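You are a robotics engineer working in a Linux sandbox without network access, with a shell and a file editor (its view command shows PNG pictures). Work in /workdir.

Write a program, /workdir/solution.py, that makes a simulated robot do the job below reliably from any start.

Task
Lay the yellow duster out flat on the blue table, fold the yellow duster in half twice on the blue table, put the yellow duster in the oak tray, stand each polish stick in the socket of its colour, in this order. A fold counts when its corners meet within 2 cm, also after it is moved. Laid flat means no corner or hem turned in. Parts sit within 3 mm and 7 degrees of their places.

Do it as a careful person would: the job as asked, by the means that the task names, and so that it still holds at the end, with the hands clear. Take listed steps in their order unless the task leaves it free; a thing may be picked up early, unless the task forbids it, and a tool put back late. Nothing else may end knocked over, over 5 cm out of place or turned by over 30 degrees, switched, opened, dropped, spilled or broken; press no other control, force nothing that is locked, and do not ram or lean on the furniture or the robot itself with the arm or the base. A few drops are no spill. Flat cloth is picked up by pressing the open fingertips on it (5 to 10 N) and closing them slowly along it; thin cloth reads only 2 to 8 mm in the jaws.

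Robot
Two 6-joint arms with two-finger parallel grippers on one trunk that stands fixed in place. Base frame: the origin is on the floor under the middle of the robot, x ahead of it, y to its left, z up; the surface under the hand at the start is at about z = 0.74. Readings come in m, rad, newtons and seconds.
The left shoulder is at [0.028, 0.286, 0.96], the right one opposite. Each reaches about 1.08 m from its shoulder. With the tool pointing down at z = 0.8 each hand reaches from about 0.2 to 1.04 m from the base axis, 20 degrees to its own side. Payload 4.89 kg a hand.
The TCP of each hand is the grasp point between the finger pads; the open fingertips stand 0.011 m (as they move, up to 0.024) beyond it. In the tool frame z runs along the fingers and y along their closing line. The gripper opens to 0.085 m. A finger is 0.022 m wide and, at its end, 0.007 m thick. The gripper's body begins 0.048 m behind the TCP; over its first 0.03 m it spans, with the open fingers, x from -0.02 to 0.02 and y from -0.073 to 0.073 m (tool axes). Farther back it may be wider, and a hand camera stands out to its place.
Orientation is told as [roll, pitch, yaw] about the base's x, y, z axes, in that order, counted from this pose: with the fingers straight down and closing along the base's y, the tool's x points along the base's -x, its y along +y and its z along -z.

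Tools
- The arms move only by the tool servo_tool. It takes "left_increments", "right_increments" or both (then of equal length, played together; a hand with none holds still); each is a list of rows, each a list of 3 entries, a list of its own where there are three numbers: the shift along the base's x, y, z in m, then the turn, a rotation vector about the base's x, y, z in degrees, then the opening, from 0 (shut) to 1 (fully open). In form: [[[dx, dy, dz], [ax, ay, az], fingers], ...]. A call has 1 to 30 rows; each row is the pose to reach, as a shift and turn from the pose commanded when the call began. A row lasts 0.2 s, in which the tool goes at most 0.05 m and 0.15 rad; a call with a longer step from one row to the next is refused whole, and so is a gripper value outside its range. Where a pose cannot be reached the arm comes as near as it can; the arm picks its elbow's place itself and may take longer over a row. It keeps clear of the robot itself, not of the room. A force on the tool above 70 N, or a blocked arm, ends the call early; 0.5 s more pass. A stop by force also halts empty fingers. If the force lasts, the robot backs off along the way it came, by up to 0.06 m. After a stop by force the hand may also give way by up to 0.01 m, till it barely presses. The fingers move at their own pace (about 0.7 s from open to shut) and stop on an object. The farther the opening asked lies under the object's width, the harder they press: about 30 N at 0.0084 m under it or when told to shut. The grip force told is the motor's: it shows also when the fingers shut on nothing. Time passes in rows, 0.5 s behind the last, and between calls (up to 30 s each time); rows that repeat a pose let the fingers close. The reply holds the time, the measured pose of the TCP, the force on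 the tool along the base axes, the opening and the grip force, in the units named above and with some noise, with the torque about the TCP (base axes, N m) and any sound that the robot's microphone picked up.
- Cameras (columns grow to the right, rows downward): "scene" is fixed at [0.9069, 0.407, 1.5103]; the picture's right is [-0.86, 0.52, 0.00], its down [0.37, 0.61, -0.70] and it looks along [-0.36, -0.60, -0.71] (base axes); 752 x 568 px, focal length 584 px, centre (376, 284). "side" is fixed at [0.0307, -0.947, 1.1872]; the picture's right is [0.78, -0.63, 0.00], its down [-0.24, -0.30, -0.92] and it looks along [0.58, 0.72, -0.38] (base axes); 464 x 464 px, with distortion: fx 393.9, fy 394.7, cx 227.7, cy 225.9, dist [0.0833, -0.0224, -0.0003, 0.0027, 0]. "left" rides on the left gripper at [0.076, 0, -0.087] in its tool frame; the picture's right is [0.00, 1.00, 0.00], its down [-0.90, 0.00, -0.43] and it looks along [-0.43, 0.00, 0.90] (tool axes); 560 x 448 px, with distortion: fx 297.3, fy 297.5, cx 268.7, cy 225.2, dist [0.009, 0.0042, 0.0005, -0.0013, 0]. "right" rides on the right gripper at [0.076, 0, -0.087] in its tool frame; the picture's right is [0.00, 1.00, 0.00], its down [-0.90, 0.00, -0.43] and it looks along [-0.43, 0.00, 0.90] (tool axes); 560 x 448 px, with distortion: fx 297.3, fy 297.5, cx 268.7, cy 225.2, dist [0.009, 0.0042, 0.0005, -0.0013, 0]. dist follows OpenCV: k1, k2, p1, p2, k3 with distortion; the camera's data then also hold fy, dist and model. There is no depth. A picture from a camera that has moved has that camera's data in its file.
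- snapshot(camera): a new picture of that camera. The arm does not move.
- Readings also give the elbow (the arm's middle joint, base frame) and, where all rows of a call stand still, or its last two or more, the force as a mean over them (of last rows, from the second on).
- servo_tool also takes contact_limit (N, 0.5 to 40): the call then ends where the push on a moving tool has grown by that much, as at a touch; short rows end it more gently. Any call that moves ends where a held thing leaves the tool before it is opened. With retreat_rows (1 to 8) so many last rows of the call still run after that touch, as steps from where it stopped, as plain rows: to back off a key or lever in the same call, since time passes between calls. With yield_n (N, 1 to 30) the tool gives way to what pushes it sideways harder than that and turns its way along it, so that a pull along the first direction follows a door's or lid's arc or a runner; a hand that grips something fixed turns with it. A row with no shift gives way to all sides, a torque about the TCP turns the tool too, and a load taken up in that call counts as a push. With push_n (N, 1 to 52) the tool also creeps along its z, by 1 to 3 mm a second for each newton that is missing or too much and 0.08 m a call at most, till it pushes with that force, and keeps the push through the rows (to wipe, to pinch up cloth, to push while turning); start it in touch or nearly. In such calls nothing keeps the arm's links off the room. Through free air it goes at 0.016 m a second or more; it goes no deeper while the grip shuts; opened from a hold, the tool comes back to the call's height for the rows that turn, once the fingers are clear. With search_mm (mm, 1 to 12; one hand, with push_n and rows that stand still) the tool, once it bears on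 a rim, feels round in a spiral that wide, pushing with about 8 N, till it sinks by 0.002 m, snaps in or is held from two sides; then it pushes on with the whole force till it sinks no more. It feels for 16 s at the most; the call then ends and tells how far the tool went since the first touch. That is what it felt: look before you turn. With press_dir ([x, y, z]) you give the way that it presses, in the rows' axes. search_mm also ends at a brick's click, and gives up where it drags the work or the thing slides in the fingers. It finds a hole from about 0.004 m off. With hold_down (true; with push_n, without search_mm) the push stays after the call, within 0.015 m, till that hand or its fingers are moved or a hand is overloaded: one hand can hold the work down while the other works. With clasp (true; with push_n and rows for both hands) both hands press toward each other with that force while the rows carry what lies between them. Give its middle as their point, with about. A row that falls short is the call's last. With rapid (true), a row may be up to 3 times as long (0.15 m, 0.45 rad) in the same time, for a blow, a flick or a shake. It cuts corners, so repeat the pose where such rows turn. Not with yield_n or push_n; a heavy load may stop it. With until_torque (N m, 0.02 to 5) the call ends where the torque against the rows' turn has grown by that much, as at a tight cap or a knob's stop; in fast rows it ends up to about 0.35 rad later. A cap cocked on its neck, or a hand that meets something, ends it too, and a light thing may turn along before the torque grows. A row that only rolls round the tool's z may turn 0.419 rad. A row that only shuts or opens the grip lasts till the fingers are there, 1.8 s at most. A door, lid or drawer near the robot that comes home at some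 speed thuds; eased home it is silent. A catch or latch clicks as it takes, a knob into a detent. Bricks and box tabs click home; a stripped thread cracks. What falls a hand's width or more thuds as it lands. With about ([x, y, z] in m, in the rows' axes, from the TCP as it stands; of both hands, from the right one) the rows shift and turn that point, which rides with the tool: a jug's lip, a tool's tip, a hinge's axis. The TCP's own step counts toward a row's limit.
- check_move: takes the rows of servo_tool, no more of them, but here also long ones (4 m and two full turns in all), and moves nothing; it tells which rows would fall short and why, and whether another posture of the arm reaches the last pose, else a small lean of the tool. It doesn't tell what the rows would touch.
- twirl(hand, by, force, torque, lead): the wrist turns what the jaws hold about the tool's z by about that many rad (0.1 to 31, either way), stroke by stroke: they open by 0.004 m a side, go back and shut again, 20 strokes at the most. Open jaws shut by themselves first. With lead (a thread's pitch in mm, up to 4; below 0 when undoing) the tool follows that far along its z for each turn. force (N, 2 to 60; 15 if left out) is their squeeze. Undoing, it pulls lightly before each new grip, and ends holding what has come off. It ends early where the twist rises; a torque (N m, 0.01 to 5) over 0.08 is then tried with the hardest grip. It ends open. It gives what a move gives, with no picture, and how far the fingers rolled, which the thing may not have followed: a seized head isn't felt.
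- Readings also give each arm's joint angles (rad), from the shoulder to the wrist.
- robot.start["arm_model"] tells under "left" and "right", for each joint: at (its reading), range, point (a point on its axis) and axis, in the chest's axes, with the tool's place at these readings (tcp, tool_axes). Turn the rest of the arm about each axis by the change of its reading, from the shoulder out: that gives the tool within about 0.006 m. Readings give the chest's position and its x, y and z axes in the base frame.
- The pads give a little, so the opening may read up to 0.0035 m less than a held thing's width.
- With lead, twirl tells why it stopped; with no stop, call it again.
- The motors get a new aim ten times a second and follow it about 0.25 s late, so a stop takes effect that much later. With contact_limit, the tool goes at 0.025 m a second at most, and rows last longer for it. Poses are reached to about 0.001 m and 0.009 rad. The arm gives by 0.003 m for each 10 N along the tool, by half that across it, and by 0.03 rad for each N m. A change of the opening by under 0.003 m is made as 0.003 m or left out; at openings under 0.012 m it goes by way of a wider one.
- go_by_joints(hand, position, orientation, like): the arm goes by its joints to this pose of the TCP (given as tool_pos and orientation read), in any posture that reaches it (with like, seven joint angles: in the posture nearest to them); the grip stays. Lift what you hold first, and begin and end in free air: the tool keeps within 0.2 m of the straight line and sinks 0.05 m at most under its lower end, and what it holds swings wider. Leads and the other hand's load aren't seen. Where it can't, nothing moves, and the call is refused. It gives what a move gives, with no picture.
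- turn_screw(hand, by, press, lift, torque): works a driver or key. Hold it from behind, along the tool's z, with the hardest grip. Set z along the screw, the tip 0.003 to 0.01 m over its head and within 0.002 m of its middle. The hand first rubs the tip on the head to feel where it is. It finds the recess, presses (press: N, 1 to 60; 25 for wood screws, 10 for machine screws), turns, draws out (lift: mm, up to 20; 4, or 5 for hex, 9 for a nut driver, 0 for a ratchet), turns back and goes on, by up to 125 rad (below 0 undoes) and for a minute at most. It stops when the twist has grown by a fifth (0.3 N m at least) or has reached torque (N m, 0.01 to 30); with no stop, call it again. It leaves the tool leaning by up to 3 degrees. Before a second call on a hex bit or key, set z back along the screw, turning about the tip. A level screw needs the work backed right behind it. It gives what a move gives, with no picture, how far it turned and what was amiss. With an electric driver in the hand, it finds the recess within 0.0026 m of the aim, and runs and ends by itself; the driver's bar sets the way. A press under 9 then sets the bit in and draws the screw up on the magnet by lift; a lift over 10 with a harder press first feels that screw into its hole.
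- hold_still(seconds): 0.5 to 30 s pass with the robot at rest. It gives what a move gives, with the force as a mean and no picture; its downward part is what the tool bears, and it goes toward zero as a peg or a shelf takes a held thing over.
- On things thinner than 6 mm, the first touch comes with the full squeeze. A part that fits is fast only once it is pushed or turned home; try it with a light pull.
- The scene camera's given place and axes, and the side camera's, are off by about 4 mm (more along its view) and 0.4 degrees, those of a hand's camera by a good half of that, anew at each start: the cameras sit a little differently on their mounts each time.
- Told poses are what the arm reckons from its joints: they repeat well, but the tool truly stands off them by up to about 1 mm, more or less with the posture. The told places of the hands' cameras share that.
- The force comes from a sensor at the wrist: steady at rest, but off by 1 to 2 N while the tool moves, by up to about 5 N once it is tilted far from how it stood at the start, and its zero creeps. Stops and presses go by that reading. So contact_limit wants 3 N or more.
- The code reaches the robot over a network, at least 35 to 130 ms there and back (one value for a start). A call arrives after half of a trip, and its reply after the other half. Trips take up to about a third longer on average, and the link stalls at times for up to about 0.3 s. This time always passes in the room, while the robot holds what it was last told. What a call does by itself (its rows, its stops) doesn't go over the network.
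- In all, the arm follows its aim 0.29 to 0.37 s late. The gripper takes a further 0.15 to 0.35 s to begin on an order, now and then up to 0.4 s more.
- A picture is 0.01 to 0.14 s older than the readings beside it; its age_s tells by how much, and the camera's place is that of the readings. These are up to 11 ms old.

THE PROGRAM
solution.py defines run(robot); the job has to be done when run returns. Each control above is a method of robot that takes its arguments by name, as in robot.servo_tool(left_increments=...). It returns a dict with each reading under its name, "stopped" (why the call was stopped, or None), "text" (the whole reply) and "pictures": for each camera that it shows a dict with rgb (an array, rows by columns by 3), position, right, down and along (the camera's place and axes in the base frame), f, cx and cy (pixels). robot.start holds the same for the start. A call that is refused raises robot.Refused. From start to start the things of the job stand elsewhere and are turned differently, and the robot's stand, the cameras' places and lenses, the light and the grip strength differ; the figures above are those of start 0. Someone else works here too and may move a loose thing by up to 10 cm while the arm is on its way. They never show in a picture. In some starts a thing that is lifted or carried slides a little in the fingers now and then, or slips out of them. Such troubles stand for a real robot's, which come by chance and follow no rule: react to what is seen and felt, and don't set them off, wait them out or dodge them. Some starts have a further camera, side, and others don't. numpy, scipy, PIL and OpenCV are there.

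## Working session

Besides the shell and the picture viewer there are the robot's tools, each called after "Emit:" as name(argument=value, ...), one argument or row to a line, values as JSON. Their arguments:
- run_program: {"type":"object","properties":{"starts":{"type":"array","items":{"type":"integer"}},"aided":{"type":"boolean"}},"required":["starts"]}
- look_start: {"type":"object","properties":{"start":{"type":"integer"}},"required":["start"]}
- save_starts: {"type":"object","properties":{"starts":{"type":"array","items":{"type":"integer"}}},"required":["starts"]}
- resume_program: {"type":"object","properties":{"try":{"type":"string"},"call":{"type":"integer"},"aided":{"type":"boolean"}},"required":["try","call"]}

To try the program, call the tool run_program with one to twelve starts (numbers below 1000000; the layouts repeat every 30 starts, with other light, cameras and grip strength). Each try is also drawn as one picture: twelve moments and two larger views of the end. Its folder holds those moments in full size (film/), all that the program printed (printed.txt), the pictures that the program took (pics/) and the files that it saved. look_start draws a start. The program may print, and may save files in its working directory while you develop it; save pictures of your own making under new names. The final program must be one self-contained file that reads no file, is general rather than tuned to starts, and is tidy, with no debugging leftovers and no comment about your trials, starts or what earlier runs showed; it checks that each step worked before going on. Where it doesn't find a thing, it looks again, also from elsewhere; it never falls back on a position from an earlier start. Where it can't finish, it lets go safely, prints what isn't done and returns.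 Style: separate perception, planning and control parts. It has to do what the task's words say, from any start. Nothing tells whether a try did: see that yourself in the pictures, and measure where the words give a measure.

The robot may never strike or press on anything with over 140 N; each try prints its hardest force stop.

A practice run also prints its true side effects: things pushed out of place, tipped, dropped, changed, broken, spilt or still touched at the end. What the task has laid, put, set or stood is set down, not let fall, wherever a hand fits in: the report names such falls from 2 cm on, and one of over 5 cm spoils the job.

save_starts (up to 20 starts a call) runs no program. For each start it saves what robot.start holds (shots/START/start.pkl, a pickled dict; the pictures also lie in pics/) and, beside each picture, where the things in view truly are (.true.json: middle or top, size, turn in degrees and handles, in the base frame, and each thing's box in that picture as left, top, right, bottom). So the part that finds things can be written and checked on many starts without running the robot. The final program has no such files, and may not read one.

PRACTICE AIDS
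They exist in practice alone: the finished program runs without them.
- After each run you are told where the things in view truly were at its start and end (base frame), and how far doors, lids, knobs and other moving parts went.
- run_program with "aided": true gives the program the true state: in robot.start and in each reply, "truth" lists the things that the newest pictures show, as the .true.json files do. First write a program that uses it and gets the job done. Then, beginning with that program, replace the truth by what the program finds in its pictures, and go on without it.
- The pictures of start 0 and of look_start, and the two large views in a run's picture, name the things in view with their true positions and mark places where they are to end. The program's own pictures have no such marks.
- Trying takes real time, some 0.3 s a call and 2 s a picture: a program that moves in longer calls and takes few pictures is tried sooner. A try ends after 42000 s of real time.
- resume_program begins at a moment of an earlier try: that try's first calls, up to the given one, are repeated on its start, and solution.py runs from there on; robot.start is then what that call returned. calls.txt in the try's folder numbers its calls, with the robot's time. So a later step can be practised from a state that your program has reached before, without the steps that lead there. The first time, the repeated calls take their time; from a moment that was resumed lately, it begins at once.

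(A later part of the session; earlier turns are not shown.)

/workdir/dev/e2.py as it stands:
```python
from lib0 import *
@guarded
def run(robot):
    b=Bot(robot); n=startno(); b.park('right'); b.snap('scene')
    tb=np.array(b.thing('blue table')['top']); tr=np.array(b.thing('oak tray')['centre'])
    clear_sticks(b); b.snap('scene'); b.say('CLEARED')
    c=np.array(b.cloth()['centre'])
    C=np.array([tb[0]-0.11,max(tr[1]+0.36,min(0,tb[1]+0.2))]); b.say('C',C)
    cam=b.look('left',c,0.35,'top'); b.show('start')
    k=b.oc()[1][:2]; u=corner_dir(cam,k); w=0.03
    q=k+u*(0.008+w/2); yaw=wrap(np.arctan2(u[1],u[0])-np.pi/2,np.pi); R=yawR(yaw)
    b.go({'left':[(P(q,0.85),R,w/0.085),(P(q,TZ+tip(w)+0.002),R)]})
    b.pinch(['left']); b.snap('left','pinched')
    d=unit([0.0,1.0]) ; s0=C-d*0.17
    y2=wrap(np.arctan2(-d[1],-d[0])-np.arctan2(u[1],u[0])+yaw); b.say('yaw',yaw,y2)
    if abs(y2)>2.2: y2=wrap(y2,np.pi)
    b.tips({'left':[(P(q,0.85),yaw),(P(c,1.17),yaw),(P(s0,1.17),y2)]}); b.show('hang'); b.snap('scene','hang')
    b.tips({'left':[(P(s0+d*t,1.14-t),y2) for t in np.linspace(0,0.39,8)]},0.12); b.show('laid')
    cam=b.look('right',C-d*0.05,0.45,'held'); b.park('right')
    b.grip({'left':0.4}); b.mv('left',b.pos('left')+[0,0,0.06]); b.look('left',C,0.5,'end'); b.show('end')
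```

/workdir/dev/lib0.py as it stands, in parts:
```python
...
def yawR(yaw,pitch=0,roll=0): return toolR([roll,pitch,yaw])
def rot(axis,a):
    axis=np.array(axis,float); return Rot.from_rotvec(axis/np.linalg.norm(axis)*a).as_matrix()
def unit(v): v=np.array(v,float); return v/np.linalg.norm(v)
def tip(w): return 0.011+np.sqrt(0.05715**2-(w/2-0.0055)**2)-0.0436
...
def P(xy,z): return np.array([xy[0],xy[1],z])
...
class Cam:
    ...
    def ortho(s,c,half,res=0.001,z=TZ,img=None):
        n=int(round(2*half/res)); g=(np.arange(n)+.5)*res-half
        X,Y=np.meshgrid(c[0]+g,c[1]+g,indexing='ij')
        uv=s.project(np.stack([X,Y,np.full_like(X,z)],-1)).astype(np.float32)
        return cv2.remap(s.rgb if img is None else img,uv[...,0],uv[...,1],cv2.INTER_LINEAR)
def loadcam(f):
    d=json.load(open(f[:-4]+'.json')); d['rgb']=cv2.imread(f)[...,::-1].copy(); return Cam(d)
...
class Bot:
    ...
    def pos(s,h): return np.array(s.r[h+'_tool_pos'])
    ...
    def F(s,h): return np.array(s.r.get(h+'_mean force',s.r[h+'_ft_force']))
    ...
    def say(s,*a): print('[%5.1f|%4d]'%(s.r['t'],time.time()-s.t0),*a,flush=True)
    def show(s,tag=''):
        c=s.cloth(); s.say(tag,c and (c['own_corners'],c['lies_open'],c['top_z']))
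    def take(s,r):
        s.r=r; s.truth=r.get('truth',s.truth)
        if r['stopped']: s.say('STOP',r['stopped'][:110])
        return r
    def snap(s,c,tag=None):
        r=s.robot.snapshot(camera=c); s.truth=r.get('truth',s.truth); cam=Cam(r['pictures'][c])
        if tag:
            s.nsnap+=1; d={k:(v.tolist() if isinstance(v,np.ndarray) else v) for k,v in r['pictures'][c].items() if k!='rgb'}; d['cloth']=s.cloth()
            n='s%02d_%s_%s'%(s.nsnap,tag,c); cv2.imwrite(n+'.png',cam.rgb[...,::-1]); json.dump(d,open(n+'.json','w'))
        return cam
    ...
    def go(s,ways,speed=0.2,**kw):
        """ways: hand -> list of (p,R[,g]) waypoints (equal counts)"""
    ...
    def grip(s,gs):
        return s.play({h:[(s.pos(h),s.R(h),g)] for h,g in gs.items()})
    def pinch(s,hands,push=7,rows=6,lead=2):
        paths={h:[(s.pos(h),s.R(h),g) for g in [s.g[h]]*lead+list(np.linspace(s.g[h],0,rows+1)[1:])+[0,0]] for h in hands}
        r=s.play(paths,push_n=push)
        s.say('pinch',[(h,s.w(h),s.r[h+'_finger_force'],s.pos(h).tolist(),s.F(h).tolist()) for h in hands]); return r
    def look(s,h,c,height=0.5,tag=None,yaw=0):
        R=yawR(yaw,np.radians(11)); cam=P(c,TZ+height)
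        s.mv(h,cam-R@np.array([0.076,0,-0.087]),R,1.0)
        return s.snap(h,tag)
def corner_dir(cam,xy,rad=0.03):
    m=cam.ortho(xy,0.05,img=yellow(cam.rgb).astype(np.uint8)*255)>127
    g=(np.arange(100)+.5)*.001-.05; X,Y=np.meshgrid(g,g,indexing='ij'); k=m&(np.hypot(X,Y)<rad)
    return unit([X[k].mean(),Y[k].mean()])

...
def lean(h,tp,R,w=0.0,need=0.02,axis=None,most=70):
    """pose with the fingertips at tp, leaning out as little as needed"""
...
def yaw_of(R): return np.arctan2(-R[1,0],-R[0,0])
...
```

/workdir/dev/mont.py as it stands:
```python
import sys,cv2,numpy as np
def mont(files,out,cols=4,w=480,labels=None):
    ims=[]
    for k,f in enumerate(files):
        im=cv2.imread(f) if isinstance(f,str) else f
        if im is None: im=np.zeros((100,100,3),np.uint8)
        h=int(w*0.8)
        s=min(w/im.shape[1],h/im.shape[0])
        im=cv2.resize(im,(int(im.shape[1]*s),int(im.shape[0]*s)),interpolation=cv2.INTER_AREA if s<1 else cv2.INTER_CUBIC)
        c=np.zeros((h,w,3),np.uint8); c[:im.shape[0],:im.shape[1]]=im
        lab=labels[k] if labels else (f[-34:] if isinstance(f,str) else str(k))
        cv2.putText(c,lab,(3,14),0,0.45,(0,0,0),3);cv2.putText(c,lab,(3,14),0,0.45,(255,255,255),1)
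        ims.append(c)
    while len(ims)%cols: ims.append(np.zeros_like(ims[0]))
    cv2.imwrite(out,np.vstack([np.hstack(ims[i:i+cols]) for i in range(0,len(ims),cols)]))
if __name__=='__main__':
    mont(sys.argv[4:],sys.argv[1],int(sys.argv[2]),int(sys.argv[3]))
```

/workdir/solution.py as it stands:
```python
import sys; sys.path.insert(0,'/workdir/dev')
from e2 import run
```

Emit:
run_program(
  starts=[0,1,4,5,7,12,17,21],
  aided=true,
)

```text
start 0: the program ran to its end; ended at 75 s after 38 calls; force stops 0; side effects: none; picture: runs/005_start0/film.png
truly, at the start (base frame, m): yellow duster middle [0.487, -0.053, 0.76], its own corners [[0.517, 0.044, 0.742], [0.574, -0.115, 0.741], [0.405, -0.068, 0.77], [0.454, 0.042, 0.741]], 35% lying open; blue table top [0.698, -0.255, 0.74], turned -90.0 degrees; duster tray top [0.517, -0.584, 0.745], turned -97.0 degrees; red polish stick middle [0.795, 0.106, 0.77], turned 141.0 degrees; white polish stick middle [0.885, -0.003, 0.77], turned 74.0 degrees; green polish stick middle [0.699, 0.087, 0.77], turned -125.0 degrees; blue polish stick middle [0.632, 0.179, 0.77], turned -30.0 degrees; polish stick stand middle [0.688, -0.545, 0.754], turned -90.0 degrees; oak tray middle [0.517, -0.584, 0.754], turned -97.0 degrees
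truly, at the end (base frame, m): yellow duster middle [0.59, -0.003, 0.753], its own corners [[0.648, -0.052, 0.741], [0.595, 0.162, 0.762], [0.51, -0.045, 0.741], [0.577, -0.124, 0.741]], 54% lying open; blue table top [0.698, -0.255, 0.74], turned -90.0 degrees; duster tray top [0.517, -0.584, 0.745], turned -97.0 degrees; red polish stick middle [0.486, 0.31, 0.77], turned 165.0 degrees; white polish stick middle [0.629, 0.31, 0.77], turned 101.0 degrees; green polish stick middle [0.558, 0.31, 0.77], turned -99.0 degrees; blue polish stick middle [0.418, 0.31, 0.77], turned -9.0 degrees; oak tray middle [0.517, -0.584, 0.754], turned -97.0 degrees; polish stick stand middle [0.688, -0.545, 0.754], turned -90.0 degrees

start 1: the program ran to its end; ended at 78 s after 38 calls; force stops 0; side effects: none; picture: runs/005_start1/film.png
truly, at the start (base frame, m): yellow duster middle [0.486, 0.227, 0.758], its own corners [[0.535, 0.279, 0.741], [0.533, 0.14, 0.741], [0.447, 0.232, 0.782], [0.448, 0.306, 0.741]], 35% lying open; blue table top [0.648, -0.055, 0.74], turned -90.0 degrees; duster tray top [0.464, -0.326, 0.745], turned -95.0 degrees; red polish stick middle [0.619, 0.07, 0.77], turned -119.0 degrees; white polish stick middle [0.634, 0.364, 0.77], turned -109.0 degrees; green polish stick middle [0.709, 0.196, 0.77], turned -141.0 degrees; blue polish stick middle [0.727, 0.38, 0.77], turned 157.0 degrees; oak tray middle [0.464, -0.326, 0.754], turned -95.0 degrees; polish stick stand middle [0.638, -0.345, 0.754], turned -90.0 degrees
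truly, at the end (base frame, m): yellow duster middle [0.536, 0.089, 0.749], its own corners [[0.689, 0.039, 0.741], [0.54, 0.253, 0.764], [0.526, 0.029, 0.741], [0.54, -0.086, 0.741]], 64% lying open; blue table top [0.648, -0.055, 0.74], turned -90.0 degrees; duster tray top [0.464, -0.326, 0.745], turned -95.0 degrees; red polish stick middle [0.578, 0.51, 0.77], turned -87.0 degrees; white polish stick middle [0.438, 0.51, 0.77], turned -103.0 degrees; green polish stick middle [0.508, 0.51, 0.77], turned -123.0 degrees; blue polish stick middle [0.368, 0.51, 0.77], turned 161.0 degrees; oak tray middle [0.464, -0.326, 0.754], turned -95.0 degrees

start 4: the program ran to its end; ended at 78 s after 38 calls; force stops 0; side effects: none; picture: runs/005_start4/film.png
truly, at the start (base frame, m): yellow duster middle [0.487, 0.126, 0.759], its own corners [[0.518, 0.198, 0.741], [0.55, 0.06, 0.741], [0.439, 0.122, 0.789], [0.442, 0.207, 0.741]], 31% lying open; blue table top [0.698, -0.155, 0.74], turned -90.0 degrees; duster tray top [0.5, -0.491, 0.745], turned -81.0 degrees; red polish stick middle [0.719, -0.041, 0.77], turned -43.0 degrees; white polish stick middle [0.745, 0.277, 0.77], turned -23.0 degrees; green polish stick middle [0.696, 0.098, 0.77], turned -79.0 degrees; blue polish stick middle [0.638, 0.259, 0.77], turned 176.0 degrees; polish stick stand middle [0.688, -0.445, 0.754], turned -90.0 degrees; oak tray middle [0.5, -0.491, 0.754], turned -81.0 degrees
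truly, at the end (base frame, m): yellow duster middle [0.487, 0.125, 0.759], its own corners [[0.522, 0.198, 0.741], [0.559, 0.053, 0.741], [0.439, 0.123, 0.789], [0.442, 0.207, 0.741]], 32% lying open; blue table top [0.698, -0.155, 0.74], turned -90.0 degrees; duster tray top [0.5, -0.491, 0.745], turned -81.0 degrees; red polish stick middle [0.629, 0.41, 0.77], turned -9.0 degrees; white polish stick middle [0.418, 0.409, 0.77], turned -12.0 degrees; green polish stick middle [0.559, 0.41, 0.77], turned -53.0 degrees; blue polish stick middle [0.489, 0.411, 0.77], turned -169.0 degrees; oak tray middle [0.5, -0.491, 0.754], turned -81.0 degrees

start 5: the program ran to its end; ended at 79 s after 38 calls; force stops 0; side effects: none; picture: runs/005_start5/film.png
truly, at the start (base frame, m): yellow duster middle [0.537, 0.13, 0.758], its own corners [[0.579, 0.188, 0.741], [0.606, 0.058, 0.741], [0.482, 0.131, 0.776], [0.515, 0.191, 0.741]], 34% lying open; blue table top [0.748, -0.155, 0.74], turned -90.0 degrees; duster tray top [0.555, -0.433, 0.745], turned -83.0 degrees; red polish stick middle [0.665, -0.054, 0.77], turned -151.0 degrees; white polish stick middle [0.772, 0.211, 0.77], turned 158.0 degrees; green polish stick middle [0.854, 0.129, 0.77], turned -165.0 degrees; blue polish stick middle [0.743, 0.005, 0.77], turned -5.0 degrees; oak tray middle [0.555, -0.433, 0.754], turned -83.0 degrees; polish stick stand middle [0.738, -0.445, 0.754], turned -90.0 degrees
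truly, at the end (base frame, m): yellow duster middle [0.63, 0.058, 0.753], its own corners [[0.706, 0.092, 0.741], [0.638, 0.212, 0.76], [0.567, 0.105, 0.741], [0.616, -0.135, 0.741]], 55% lying open; blue table top [0.748, -0.155, 0.74], turned -90.0 degrees; duster tray top [0.555, -0.433, 0.745], turned -83.0 degrees; red polish stick middle [0.678, 0.41, 0.77], turned -118.0 degrees; white polish stick middle [0.467, 0.41, 0.77], turned 170.0 degrees; green polish stick middle [0.78, 0.144, 0.753], turned 174.0 degrees; blue polish stick middle [0.608, 0.41, 0.77], turned 26.0 degrees; oak tray middle [0.555, -0.433, 0.754], turned -83.0 degrees

start 7: the program ran to its end; ended at 81 s after 38 calls; force stops 0; side effects: none; picture: runs/005_start7/film.png
truly, at the start (base frame, m): yellow duster middle [0.457, -0.038, 0.758], its own corners [[0.504, 0.024, 0.741], [0.554, -0.11, 0.741], [0.399, -0.036, 0.769], [0.425, 0.025, 0.741]], 37% lying open; blue table top [0.698, -0.255, 0.74], turned -90.0 degrees; duster tray top [0.494, -0.584, 0.745], turned -91.0 degrees; red polish stick middle [0.799, 0.127, 0.77], turned -10.0 degrees; white polish stick middle [0.709, 0.073, 0.77], turned 19.0 degrees; green polish stick middle [0.603, -0.162, 0.77], turned -111.0 degrees; blue polish stick middle [0.788, -0.123, 0.77], turned -132.0 degrees; polish stick stand middle [0.688, -0.545, 0.754], turned -90.0 degrees; oak tray middle [0.494, -0.584, 0.754], turned -91.0 degrees
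truly, at the end (base frame, m): yellow duster middle [0.568, 0.005, 0.751], its own corners [[0.714, 0.006, 0.741], [0.582, 0.177, 0.765], [0.562, 0.028, 0.741], [0.543, -0.176, 0.741]], 58% lying open; blue table top [0.698, -0.255, 0.74], turned -90.0 degrees; duster tray top [0.494, -0.584, 0.745], turned -91.0 degrees; red polish stick middle [0.419, 0.31, 0.77], turned 12.0 degrees; white polish stick middle [0.487, 0.31, 0.77], turned 48.0 degrees; green polish stick middle [0.628, 0.31, 0.77], turned -63.0 degrees; blue polish stick middle [0.559, 0.31, 0.77], turned -97.0 degrees; oak tray middle [0.494, -0.584, 0.754], turned -91.0 degrees; polish stick stand middle [0.688, -0.545, 0.754], turned -90.0 degrees

start 12: the program ran to its end; ended at 75 s after 38 calls; force stops 0; side effects: none; picture: runs/005_start12/film.png
truly, at the start (base frame, m): yellow duster middle [0.472, 0.135, 0.758], its own corners [[0.522, 0.191, 0.741], [0.537, 0.054, 0.741], [0.408, 0.136, 0.772], [0.431, 0.213, 0.741]], 36% lying open; blue table top [0.698, -0.155, 0.74], turned -90.0 degrees; duster tray top [0.523, -0.447, 0.745], turned -97.0 degrees; red polish stick middle [0.822, 0.18, 0.77], turned 157.0 degrees; white polish stick middle [0.72, 0.099, 0.77], turned 89.0 degrees; green polish stick middle [0.619, 0.252, 0.77], turned -54.0 degrees; blue polish stick middle [0.764, 0.2, 0.77], turned -19.0 degrees; oak tray middle [0.523, -0.447, 0.754], turned -97.0 degrees; polish stick stand middle [0.688, -0.445, 0.754], turned -90.0 degrees
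truly, at the end (base frame, m): yellow duster middle [0.584, 0.057, 0.752], its own corners [[0.679, 0.07, 0.741], [0.585, 0.228, 0.763], [0.543, 0.076, 0.741], [0.623, -0.126, 0.741]], 56% lying open; blue table top [0.698, -0.155, 0.74], turned -90.0 degrees; duster tray top [0.523, -0.447, 0.745], turned -97.0 degrees; red polish stick middle [0.557, 0.411, 0.77], turned 175.0 degrees; white polish stick middle [0.628, 0.411, 0.77], turned 114.0 degrees; green polish stick middle [0.419, 0.41, 0.77], turned -36.0 degrees; blue polish stick middle [0.488, 0.41, 0.77], turned -2.0 degrees; oak tray middle [0.523, -0.447, 0.754], turned -97.0 degrees

start 17: the program ran to its end; ended at 81 s after 38 calls; force stops 0; side effects: none; picture: runs/005_start17/film.png
truly, at the start (base frame, m): yellow duster middle [0.526, 0.129, 0.756], its own corners [[0.556, 0.213, 0.742], [0.607, 0.066, 0.741], [0.456, 0.131, 0.75], [0.486, 0.214, 0.741]], 37% lying open; blue table top [0.698, -0.105, 0.74], turned -90.0 degrees; duster tray top [0.531, -0.332, 0.745], turned -90.0 degrees; red polish stick middle [0.715, 0.077, 0.77], turned -50.0 degrees; white polish stick middle [0.791, 0.108, 0.77], turned -143.0 degrees; green polish stick middle [0.747, 0.195, 0.77], turned -133.0 degrees; blue polish stick middle [0.693, 0.234, 0.77], turned -48.0 degrees; oak tray middle [0.531, -0.332, 0.754], turned -90.0 degrees; polish stick stand middle [0.688, -0.395, 0.754], turned -90.0 degrees
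truly, at the end (base frame, m): yellow duster middle [0.53, 0.122, 0.753], its own corners [[0.568, 0.207, 0.741], [0.61, 0.047, 0.741], [0.458, 0.129, 0.749], [0.486, 0.214, 0.741]], 40% lying open; blue table top [0.698, -0.105, 0.74], turned -90.0 degrees; duster tray top [0.531, -0.332, 0.745], turned -90.0 degrees; red polish stick middle [0.628, 0.46, 0.77], turned -23.0 degrees; white polish stick middle [0.558, 0.459, 0.77], turned -119.0 degrees; green polish stick middle [0.487, 0.459, 0.77], turned -114.0 degrees; blue polish stick middle [0.416, 0.459, 0.77], turned -32.0 degrees; oak tray middle [0.531, -0.332, 0.754], turned -90.0 degrees

start 21: the program ran to its end; ended at 82 s after 38 calls; force stops 0; side effects: none; picture: runs/005_start21/film.png
truly, at the start (base frame, m): yellow duster middle [0.456, 0.145, 0.758], its own corners [[0.505, 0.198, 0.741], [0.517, 0.066, 0.741], [0.404, 0.154, 0.772], [0.429, 0.22, 0.741]], 35% lying open; blue table top [0.698, -0.105, 0.74], turned -90.0 degrees; duster tray top [0.524, -0.312, 0.745], turned -98.0 degrees; red polish stick middle [0.776, -0.013, 0.77], turned -79.0 degrees; white polish stick middle [0.578, -0.034, 0.77], turned -114.0 degrees; green polish stick middle [0.832, 0.256, 0.77], turned 6.0 degrees; blue polish stick middle [0.702, 0.341, 0.77], turned -57.0 degrees; oak tray middle [0.524, -0.312, 0.754], turned -98.0 degrees; polish stick stand middle [0.688, -0.395, 0.754], turned -90.0 degrees
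truly, at the end (base frame, m): yellow duster middle [0.573, 0.114, 0.752], its own corners [[0.68, 0.17, 0.741], [0.588, 0.276, 0.763], [0.556, 0.09, 0.741], [0.575, -0.054, 0.741]], 58% lying open; blue table top [0.698, -0.105, 0.74], turned -90.0 degrees; duster tray top [0.524, -0.312, 0.745], turned -98.0 degrees; red polish stick middle [0.557, 0.46, 0.77], turned -48.0 degrees; white polish stick middle [0.627, 0.461, 0.77], turned -73.0 degrees; green polish stick middle [0.487, 0.459, 0.77], turned 17.0 degrees; blue polish stick middle [0.418, 0.46, 0.77], turned -51.0 degrees; oak tray middle [0.524, -0.312, 0.754], turned -98.0 degrees
```

```bash
cd /workdir; for d in runs/005*; do echo $d; grep -v "start\| C \|yaw" $d/log.txt | cut -c1-200; done; python3 dev/mont.py v/a.jpg 4 480 $(for d in runs/005*; do ls $d/s*held*.png $d/s*end*.png; done)
```

```text
runs/005_start0
[ 42.3|  56] CLEARED
[ 51.4|  84] pinch 0 [('left', 0.0025, 24.4, [0.5614, -0.0966, 0.7659], [-0.9, 0.96, 6.84])]
[ 56.7| 115] hang ([[0.684, -0.227, 0.933], [0.591, -0.234, 1.161], [0.527, -0.212, 0.916], [0.633, -0.211, 0.791]], 0.15, 1.178)
[ 63.5| 155] laid ([[0.648, -0.053, 0.741], [0.59, 0.154, 0.742], [0.51, -0.045, 0.741], [0.577, -0.124, 0.741]], 0.54, 0.792)
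[ 74.6| 208] end ([[0.648, -0.052, 0.741], [0.595, 0.162, 0.762], [0.51, -0.045, 0.741], [0.577, -0.124, 0.741]], 0.54, 0.789)
runs/005_start1
[ 44.6|  64] CLEARED
[ 52.9|  92] pinch 0 [('left', 0.0023, 36.2, [0.5323, 0.1639, 0.7666], [-0.55, 1.96, 6.84])]
[ 59.3| 126] hang ([[0.582, -0.242, 0.949], [0.539, -0.143, 1.154], [0.506, -0.149, 0.914], [0.537, -0.144, 0.79]], 0.15, 1.177)
[ 66.3| 166] laid ([[0.689, 0.038, 0.741], [0.541, 0.242, 0.747], [0.526, 0.029, 0.741], [0.54, -0.086, 0.741]], 0.63, 0.774)
[ 78.2| 222] end ([[0.689, 0.039, 0.741], [0.54, 0.253, 0.764], [0.526, 0.029, 0.741], [0.54, -0.086, 0.741]], 0.64, 0.775)
runs/005_start12
[ 42.2|  57] CLEARED
[ 50.0|  79] pinch 0 [('left', 0.0021, 44.9, [0.5362, 0.0766, 0.766], [-0.76, 0.78, 7.04])]
[ 56.2| 111] hang ([[0.65, -0.211, 0.935], [0.587, -0.176, 1.157], [0.562, -0.135, 0.927], [0.575, -0.201, 0.798]], 0.17, 1.176)
[ 63.0| 147] laid ([[0.679, 0.07, 0.741], [0.588, 0.211, 0.744], [0.543, 0.076, 0.741], [0.622, -0.125, 0.741]], 0.55, 0.785)
[ 74.8| 196] end ([[0.679, 0.07, 0.741], [0.585, 0.228, 0.763], [0.543, 0.076, 0.741], [0.623, -0.126, 0.741]], 0.56, 0.784)
runs/005_start17
[ 44.9|  65] CLEARED
[ 53.7|  91] pinch 0 [('left', 0.0, 15.7, [0.5943, 0.0849, 0.7669], [-0.81, 0.85, 6.34])]
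[ 59.7| 103] hang ([[0.568, 0.207, 0.741], [0.61, 0.047, 0.741], [0.458, 0.129, 0.749], [0.486, 0.214, 0.741]], 0.4, 0.789)
[ 67.4| 113] laid ([[0.568, 0.207, 0.741], [0.61, 0.047, 0.741], [0.458, 0.129, 0.749], [0.486, 0.214, 0.741]], 0.4, 0.789)
[ 81.0| 133] end ([[0.568, 0.207, 0.741], [0.61, 0.047, 0.741], [0.458, 0.129, 0.749], [0.486, 0.214, 0.741]], 0.4, 0.789)
runs/005_start21
[ 47.9|  65] CLEARED
[ 56.1|  89] pinch 0 [('left', 0.0024, 30.6, [0.5131, 0.089, 0.7653], [-0.39, 1.07, 6.59])]
[ 61.9| 116] hang ([[0.672, -0.184, 0.95], [0.587, -0.129, 1.158], [0.58, -0.083, 0.936], [0.572, -0.141, 0.798]], 0.17, 1.179)
[ 68.8| 151] laid ([[0.68, 0.17, 0.741], [0.588, 0.256, 0.747], [0.556, 0.09, 0.741], [0.575, -0.054, 0.741]], 0.57, 0.786)
[ 82.0| 207] end ([[0.68, 0.17, 0.741], [0.588, 0.276, 0.763], [0.556, 0.09, 0.741], [0.575, -0.054, 0.741]], 0.58, 0.782)
runs/005_start4
[ 42.8|  52] CLEARED
[ 51.1|  74] pinch 0 [('left', 0.0, 22.1, [0.5469, 0.083, 0.7653], [-0.61, 1.17, 6.68])]
[ 57.0|  84] hang ([[0.522, 0.198, 0.741], [0.559, 0.053, 0.741], [0.439, 0.123, 0.789], [0.442, 0.207, 0.741]], 0.32, 0.803)
[ 64.5|  98] laid ([[0.522, 0.198, 0.741], [0.559, 0.053, 0.741], [0.439, 0.123, 0.789], [0.442, 0.207, 0.741]], 0.32, 0.803)
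[ 78.1| 116] end ([[0.522, 0.198, 0.741], [0.559, 0.053, 0.741], [0.439, 0.123, 0.789], [0.442, 0.207, 0.741]], 0.32, 0.803)
runs/005_start5
[ 20.2|  24] STOP stopped in row 7 (left hand): the held thing left the tool; the commanded pose is now the measured one
[ 45.9|  58] CLEARED
[ 54.1|  83] pinch 0 [('left', 0.002, 36.5, [0.5986, 0.0799, 0.7655], [-0.28, 1.41, 7.01])]
[ 60.0| 111] hang ([[0.636, -0.142, 0.94], [0.638, -0.178, 1.159], [0.638, -0.144, 0.923], [0.679, -0.244, 0.797]], 0.21, 1.181)
[ 66.8| 148] laid ([[0.706, 0.092, 0.741], [0.638, 0.211, 0.743], [0.567, 0.105, 0.741], [0.616, -0.135, 0.741]], 0.54, 0.784)
[ 79.0| 199] end ([[0.706, 0.092, 0.741], [0.638, 0.212, 0.76], [0.567, 0.105, 0.741], [0.616, -0.135, 0.741]], 0.55, 0.783)
runs/005_start7
[ 46.0|  61] CLEARED
[ 56.3|  88] pinch 0 [('left', 0.0024, 31.5, [0.5444, -0.091, 0.7663], [-0.57, 0.45, 7.21])]
[ 61.9| 116] hang ([[0.618, -0.307, 0.95], [0.587, -0.232, 1.157], [0.546, -0.214, 0.918], [0.601, -0.259, 0.798]], 0.19, 1.178)
[ 68.8| 155] laid ([[0.714, 0.006, 0.741], [0.586, 0.155, 0.743], [0.562, 0.028, 0.742], [0.543, -0.176, 0.741]], 0.57, 0.779)
[ 80.5| 207] end ([[0.714, 0.006, 0.741], [0.582, 0.177, 0.765], [0.562, 0.028, 0.741], [0.543, -0.176, 0.741]], 0.58, 0.778)
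```

View /workdir/v/a.jpg

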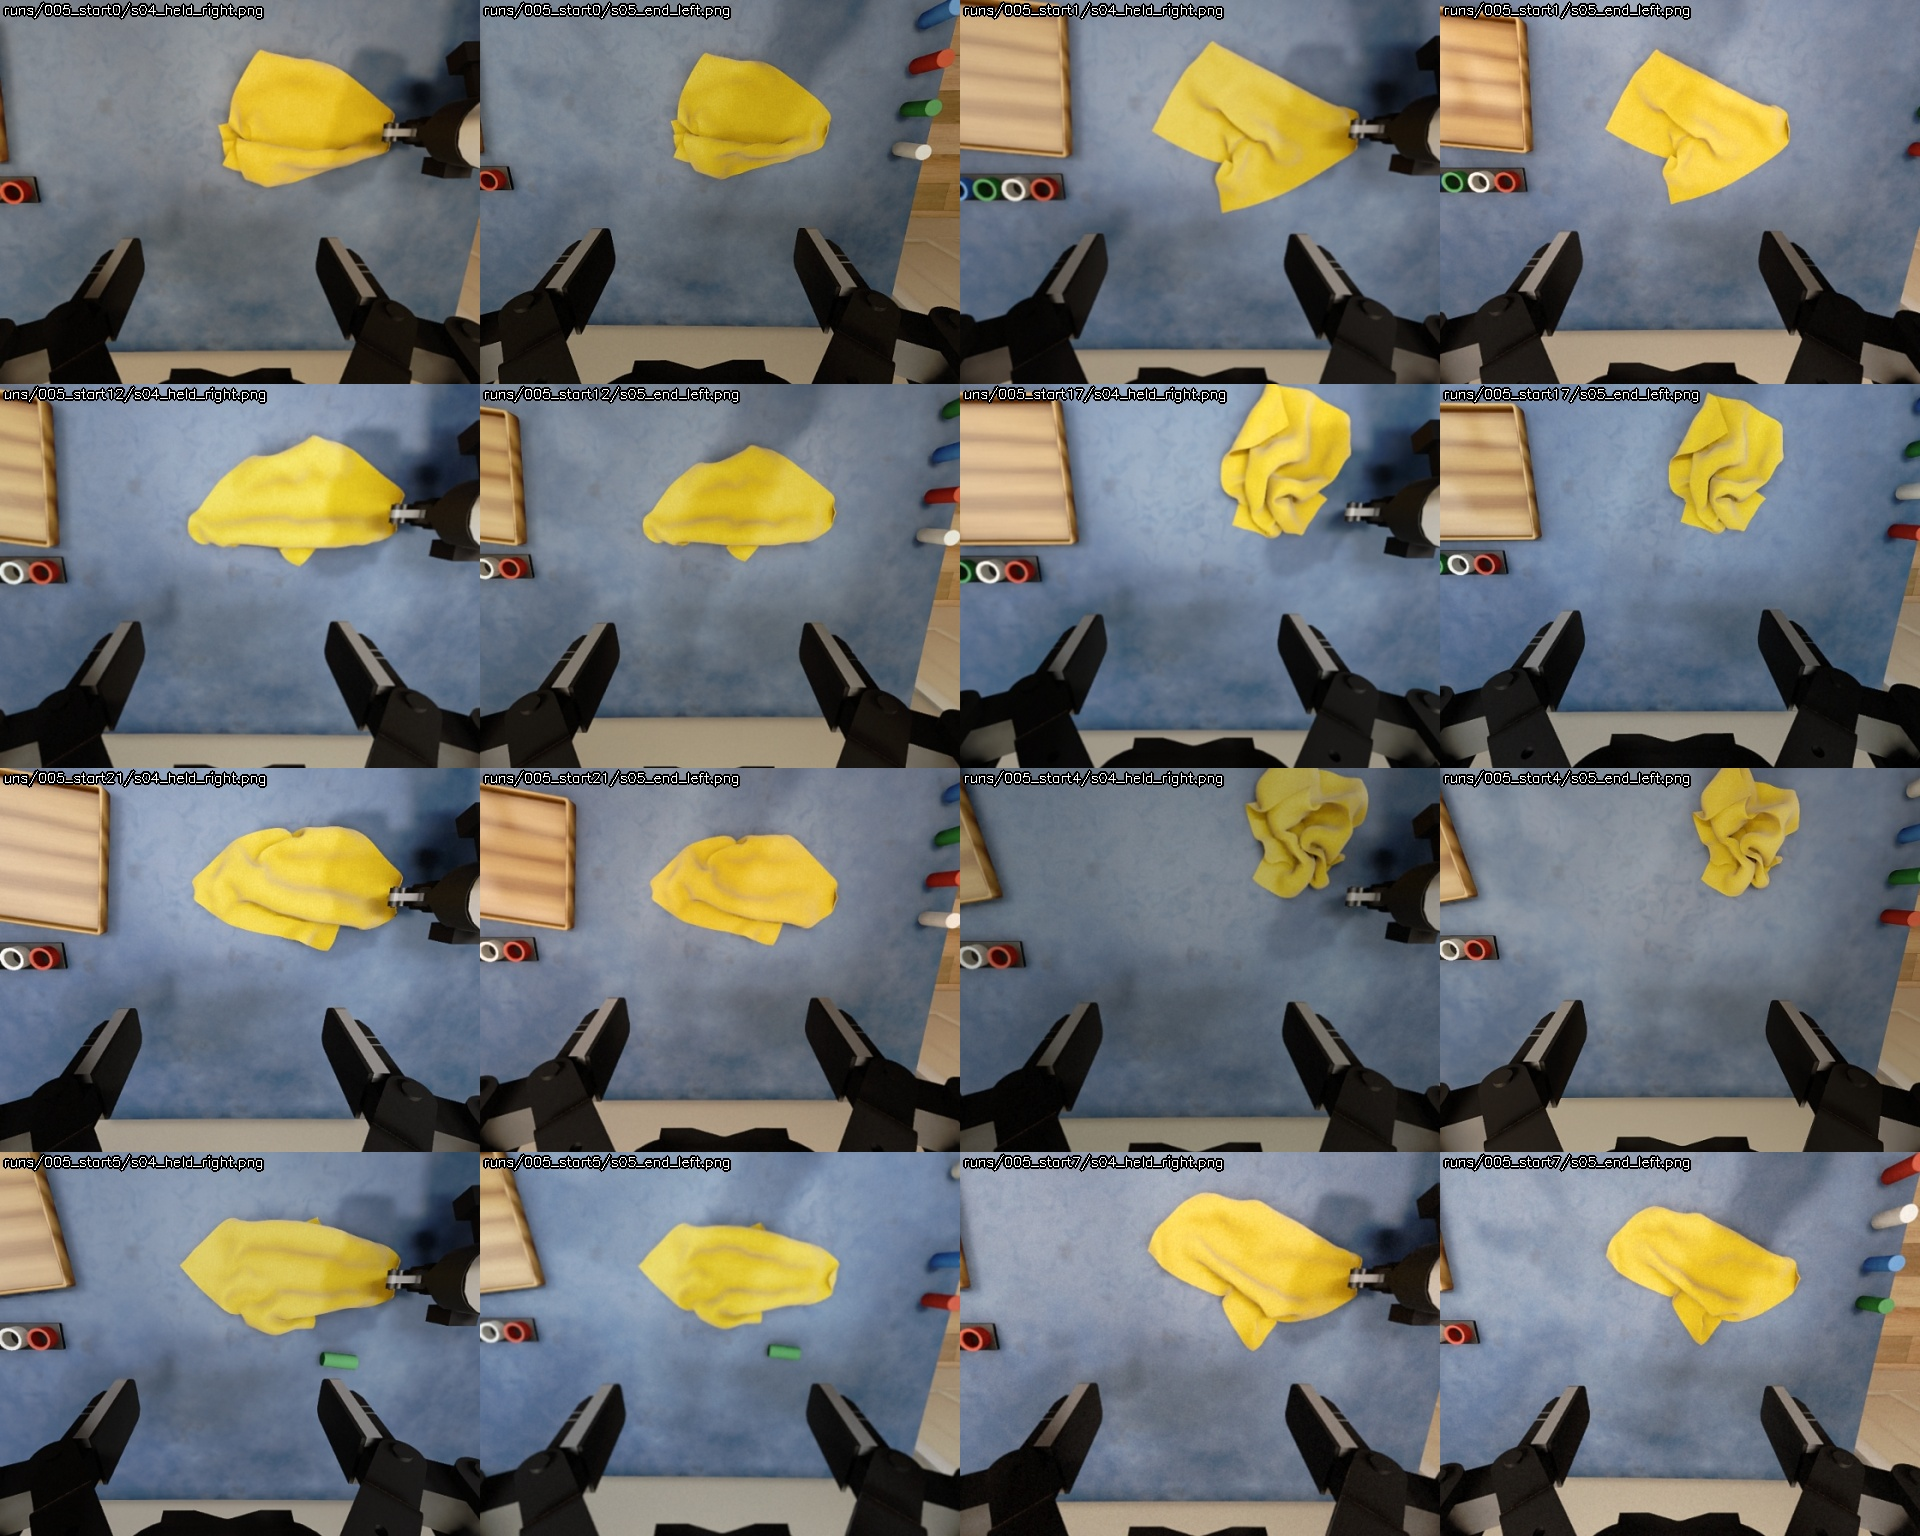

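```bash
cd /workdir; python3 - <<'E'
import sys; sys.path.insert(0,'dev')
from lib0 import *; from mont import mont
ims=[];lab=[]
for s in [4,17,1,12]:
    d=f'runs/005_start{s}/'; f=d+'s01_top_left.png'; cam=loadcam(f); k=np.array(json.load(open(f[:-4]+'.json'))['cloth']['own_corners'])[1]
    o=cam.ortho(k,0.08,0.0004)[...,::-1].copy(); cv2.circle(o,(200,200),3,(0,0,255),-1)
    ims+=[o,d+'s02_pinched_left.png'];lab+=[f'{s} top',f'{s} pinched']
mont(ims,'v/a.jpg',4,400,lab)
E
grep -n "" runs/005_start1/calls.txt | tail -14
```

```text
25:25 47.0 s snapshot
26:26 49.2 s servo_tool
27:27 52.9 s servo_tool
28:28 52.9 s snapshot
29:29 59.3 s servo_tool
30:30 59.3 s snapshot
31:31 66.3 s servo_tool
32:32 69.5 s servo_tool
33:33 69.6 s snapshot
34:34 73.1 s servo_tool
35:35 74.4 s servo_tool
36:36 75.7 s servo_tool
37:37 78.2 s servo_tool
38:38 78.3 s snapshot
```

View /workdir/v/a.jpg

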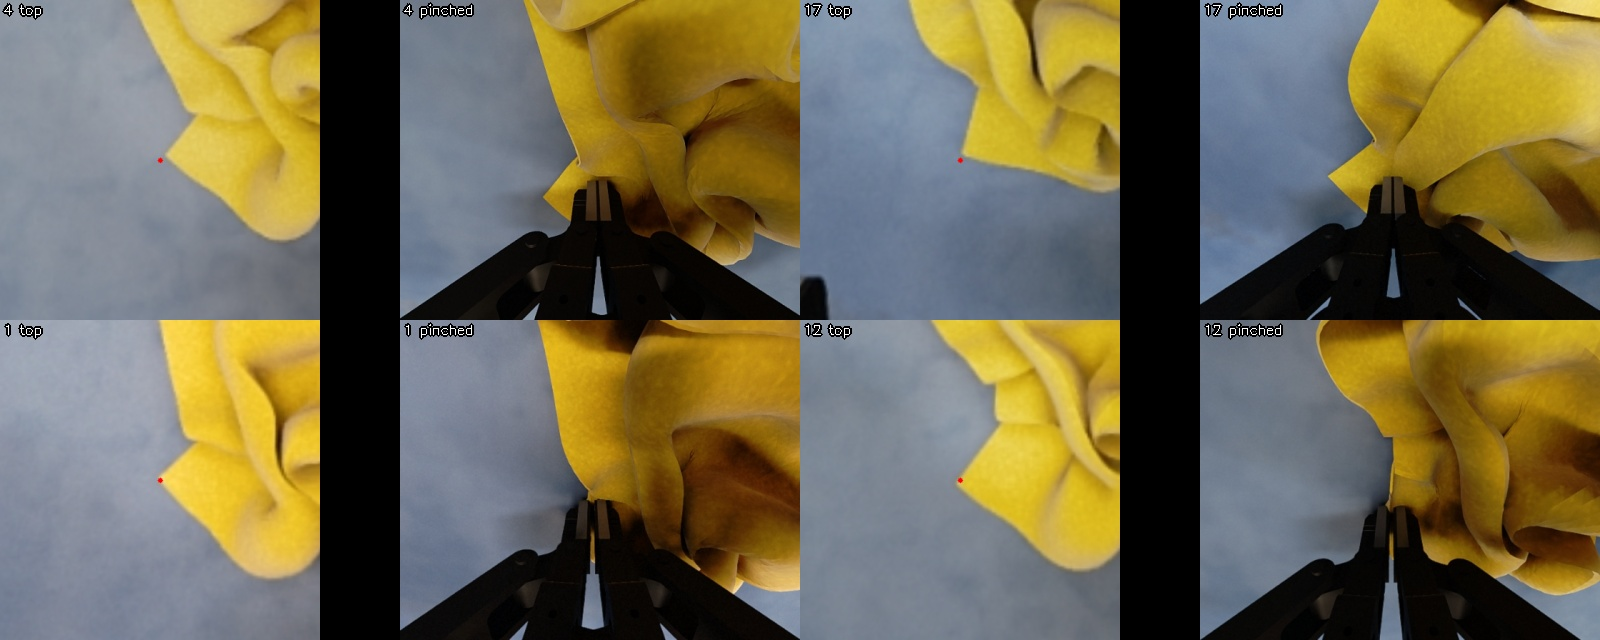

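```bash
cd /workdir; cat >> dev/lib0.py <<'E'
def ang(v): return np.arctan2(v[1],v[0])
def dirv(a): return np.array([np.cos(a),np.sin(a)])
def _down(s,spec,w=0.03,tilt=None):
    """spec: hand -> (xy, yaw). bring open tips to just above the cloth"""
    hi={};lo={}
    for h,(q,yaw) in spec.items():
        R=yawR(yaw)
        if tilt and h in tilt: R=rot(R[:,1],tilt[h])@R
        p,R=lean(h,P(q,TZ+0.004+0.011*abs(R[2,0])),R,w,axis=R[:,1]); lo[h]=[(p+[0,0,0.08],R,w/0.085),(p,R,w/0.085)]
    s.go(lo,0.23)
Bot.down=_down
def _tippos(s,h): return s.pos(h)+tip(s.w(h))*s.R(h)[:,2]
Bot.tippos=_tippos
E
cat > dev/e3.py <<'E'
from lib0 import *
@guarded
def run(robot):
    b=Bot(robot); b.take(robot.hold_still(seconds=0.5)); cam=b.snap('right','a'); b.show('start')
    oc=b.oc(); k=oc[0][:2]; e=unit(oc[1][:2]-k); u=corner_dir(cam,k); n=np.array([-e[1],e[0]]); n*=np.sign(n@u)
    w=0.03; q=k+e*0.016+n*(0.004+w/2); yr=ang(e)
    b.say('yaw',yr)
    b.down({'right':(q,yr)},w); b.snap('right','down'); b.pinch(['right']); b.snap('right','pinched')
    A=b.tippos('left'); B=b.tippos('right'); yl=yaw_of(b.R('left')); yc=0.12; x0=0.40
    b.say(A,B,np.linalg.norm(A-B))
    d=0.24
    b.tips({'left':[(A+[0,0,0.08],yl),([x0+.08,yc+d/2,1.08],-np.pi/2)],'right':[(B+[0,0,0.08],yr),([x0+.08,yc-d/2,1.08],np.pi/2)]}); b.show('up'); b.snap('scene','up')
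    for d in (0.25,0.26,0.27,0.28,0.29):
        b.tips({'left':[([x0+.08,yc+d/2,1.08],-np.pi/2)]*4,'right':[([x0+.08,yc-d/2,1.08],np.pi/2)]*4})
        b.say(d,b.F('left'),b.F('right'),b.w('left'),b.w('right'),b.pos('left')-b.pos('right')); b.snap('scene','d%d'%(d*100)); b.show()
        if abs(b.F('left')[1]-b.F('right')[1])>5: break
    d-=0.01
    path=[(x0,1.06)]+[(x0+t,1.02-t) for t in (0.0,0.13,0.265)]+[(x0+0.33,0.748)]
    b.tips({'left':[([x,yc+d/2,z],-np.pi/2) for x,z in path],'right':[([x,yc-d/2,z],np.pi/2) for x,z in path]},0.12); b.show('laid'); b.snap('scene','laid');b.snap('left','laid');b.snap('right','laid')
    b.grip({'left':0.3,'right':0.3}); b.snap('left','open');b.snap('right','open')
    b.go({h:[(b.pos(h)+[0.03,0,0.0],None),(b.pos(h)+[0.03,0,0.08],None)] for h in('left','right')},0.1); b.show('free')
    b.park('right'); b.look('left',[x0+0.2,yc],0.5,'end'); b.show('end')
E
sed -i 's/e2/e3/' solution.py
```

```text
(no output)
```

Emit:
resume_program(
  try="005_start1",
  call=33,
  aided=true,
)

```text
start 1: the program ran to its end; ended at 115 s after 32 calls; force stops 0; side effects: none; picture: runs/006_start1/film.png
truly, at the start (base frame, m): yellow duster middle [0.486, 0.227, 0.758], its own corners [[0.535, 0.279, 0.741], [0.533, 0.14, 0.741], [0.447, 0.232, 0.782], [0.448, 0.306, 0.741]], 35% lying open; blue table top [0.648, -0.055, 0.74], turned -90.0 degrees; duster tray top [0.464, -0.326, 0.745], turned -95.0 degrees; red polish stick middle [0.619, 0.07, 0.77], turned -119.0 degrees; white polish stick middle [0.634, 0.364, 0.77], turned -109.0 degrees; green polish stick middle [0.709, 0.196, 0.77], turned -141.0 degrees; blue polish stick middle [0.727, 0.38, 0.77], turned 157.0 degrees; oak tray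 middle [0.464, -0.326, 0.754], turned -95.0 degrees; polish stick stand middle [0.638, -0.345, 0.754], turned -90.0 degrees
truly, at the end (base frame, m): yellow duster middle [0.573, 0.248, 0.754], its own corners [[0.521, 0.105, 0.741], [0.73, 0.26, 0.762], [0.495, 0.318, 0.741], [0.467, 0.212, 0.741]], 49% lying open; blue table top [0.648, -0.055, 0.74], turned -90.0 degrees; duster tray top [0.464, -0.326, 0.745], turned -95.0 degrees; red polish stick middle [0.578, 0.51, 0.77], turned -87.0 degrees; white polish stick middle [0.438, 0.51, 0.77], turned -103.0 degrees; green polish stick middle [0.508, 0.51, 0.77], turned -123.0 degrees; blue polish stick middle [0.368, 0.51, 0.77], turned 161.0 degrees; oak tray middle [0.464, -0.326, 0.754], turned -95.0 degrees
```

```bash
cd /workdir; d=$(ls -d runs/* | tail -1); echo $d; cut -c1-200 $d/log.txt; python3 dev/mont.py v/a.jpg 5 384 $d/s*.png
```

```text
runs/006_start1
[ 70.7|   5] start ([[0.689, 0.038, 0.741], [0.54, 0.242, 0.746], [0.526, 0.029, 0.741], [0.54, -0.086, 0.741]], 0.63, 0.774)
[ 70.7|   5] yaw 2.202
[ 86.3|  65] pinch 2 [('right', 0.0063, 3.9, [0.6644, 0.0401, 0.7653], [0.06, 0.57, 6.75])]
[ 86.3|  66] [0.539, 0.254, 0.751] [0.665, 0.04, 0.741] 0.248
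[ 88.0|  75] STOP stopped in row 4 (right hand): the held thing left the tool; the commanded pose is now the measured one
[ 88.0|  75] up ([[0.714, 0.099, 0.741], [0.535, 0.242, 0.838], [0.528, 0.045, 0.741], [0.52, -0.076, 0.741]], 0.65, 0.857)
[ 91.6|  91] 0.25 [-0.64, 0.57, -0.5] [-0.11, -0.09, 0.42] 0.002 0.0 [0.0, 0.25, 0.0]
[ 91.6|  92]  ([[0.416, 0.238, 0.849], [0.474, 0.246, 1.067], [0.507, 0.263, 0.827], [0.472, 0.183, 0.741]], 0.15, 1.09)
[ 93.2|  98] 0.26 [-0.55, -0.02, -0.46] [0.01, 0.09, 0.22] 0.002 0.0 [-0.001, 0.26, -0.001]
[ 93.2|  99]  ([[0.414, 0.208, 0.847], [0.474, 0.251, 1.067], [0.512, 0.266, 0.827], [0.473, 0.183, 0.741]], 0.16, 1.09)
[ 94.8| 104] 0.27 [-0.43, -0.17, -0.74] [-0.29, 0.57, -0.01] 0.002 0.0 [0.001, 0.269, 0.001]
[ 94.8| 105]  ([[0.415, 0.226, 0.848], [0.474, 0.255, 1.068], [0.505, 0.277, 0.826], [0.473, 0.184, 0.741]], 0.16, 1.09)
[ 96.4| 112] 0.28 [-0.67, 0.66, -0.52] [-0.44, -0.15, 0.66] 0.002 0.0 [-0.001, 0.281, -0.001]
[ 96.4| 113]  ([[0.414, 0.223, 0.847], [0.474, 0.261, 1.067], [0.51, 0.277, 0.826], [0.473, 0.187, 0.741]], 0.17, 1.089)
[ 98.0| 119] 0.29 [-0.1, 0.17, 0.01] [-0.52, 0.13, 0.46] 0.002 0.0 [0.001, 0.29, 0.001]
[ 98.0| 120]  ([[0.413, 0.236, 0.849], [0.474, 0.265, 1.068], [0.509, 0.282, 0.827], [0.473, 0.191, 0.741]], 0.16, 1.09)
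[103.8| 148] laid ([[0.511, 0.111, 0.745], [0.716, 0.261, 0.747], [0.478, 0.309, 0.741], [0.469, 0.207, 0.741]], 0.45, 0.791)
[107.6| 167] free ([[0.521, 0.105, 0.741], [0.73, 0.26, 0.762], [0.495, 0.318, 0.741], [0.467, 0.212, 0.741]], 0.49, 0.791)
[115.1| 179] end ([[0.521, 0.105, 0.741], [0.73, 0.26, 0.762], [0.495, 0.318, 0.741], [0.467, 0.212, 0.741]], 0.49, 0.791)
```

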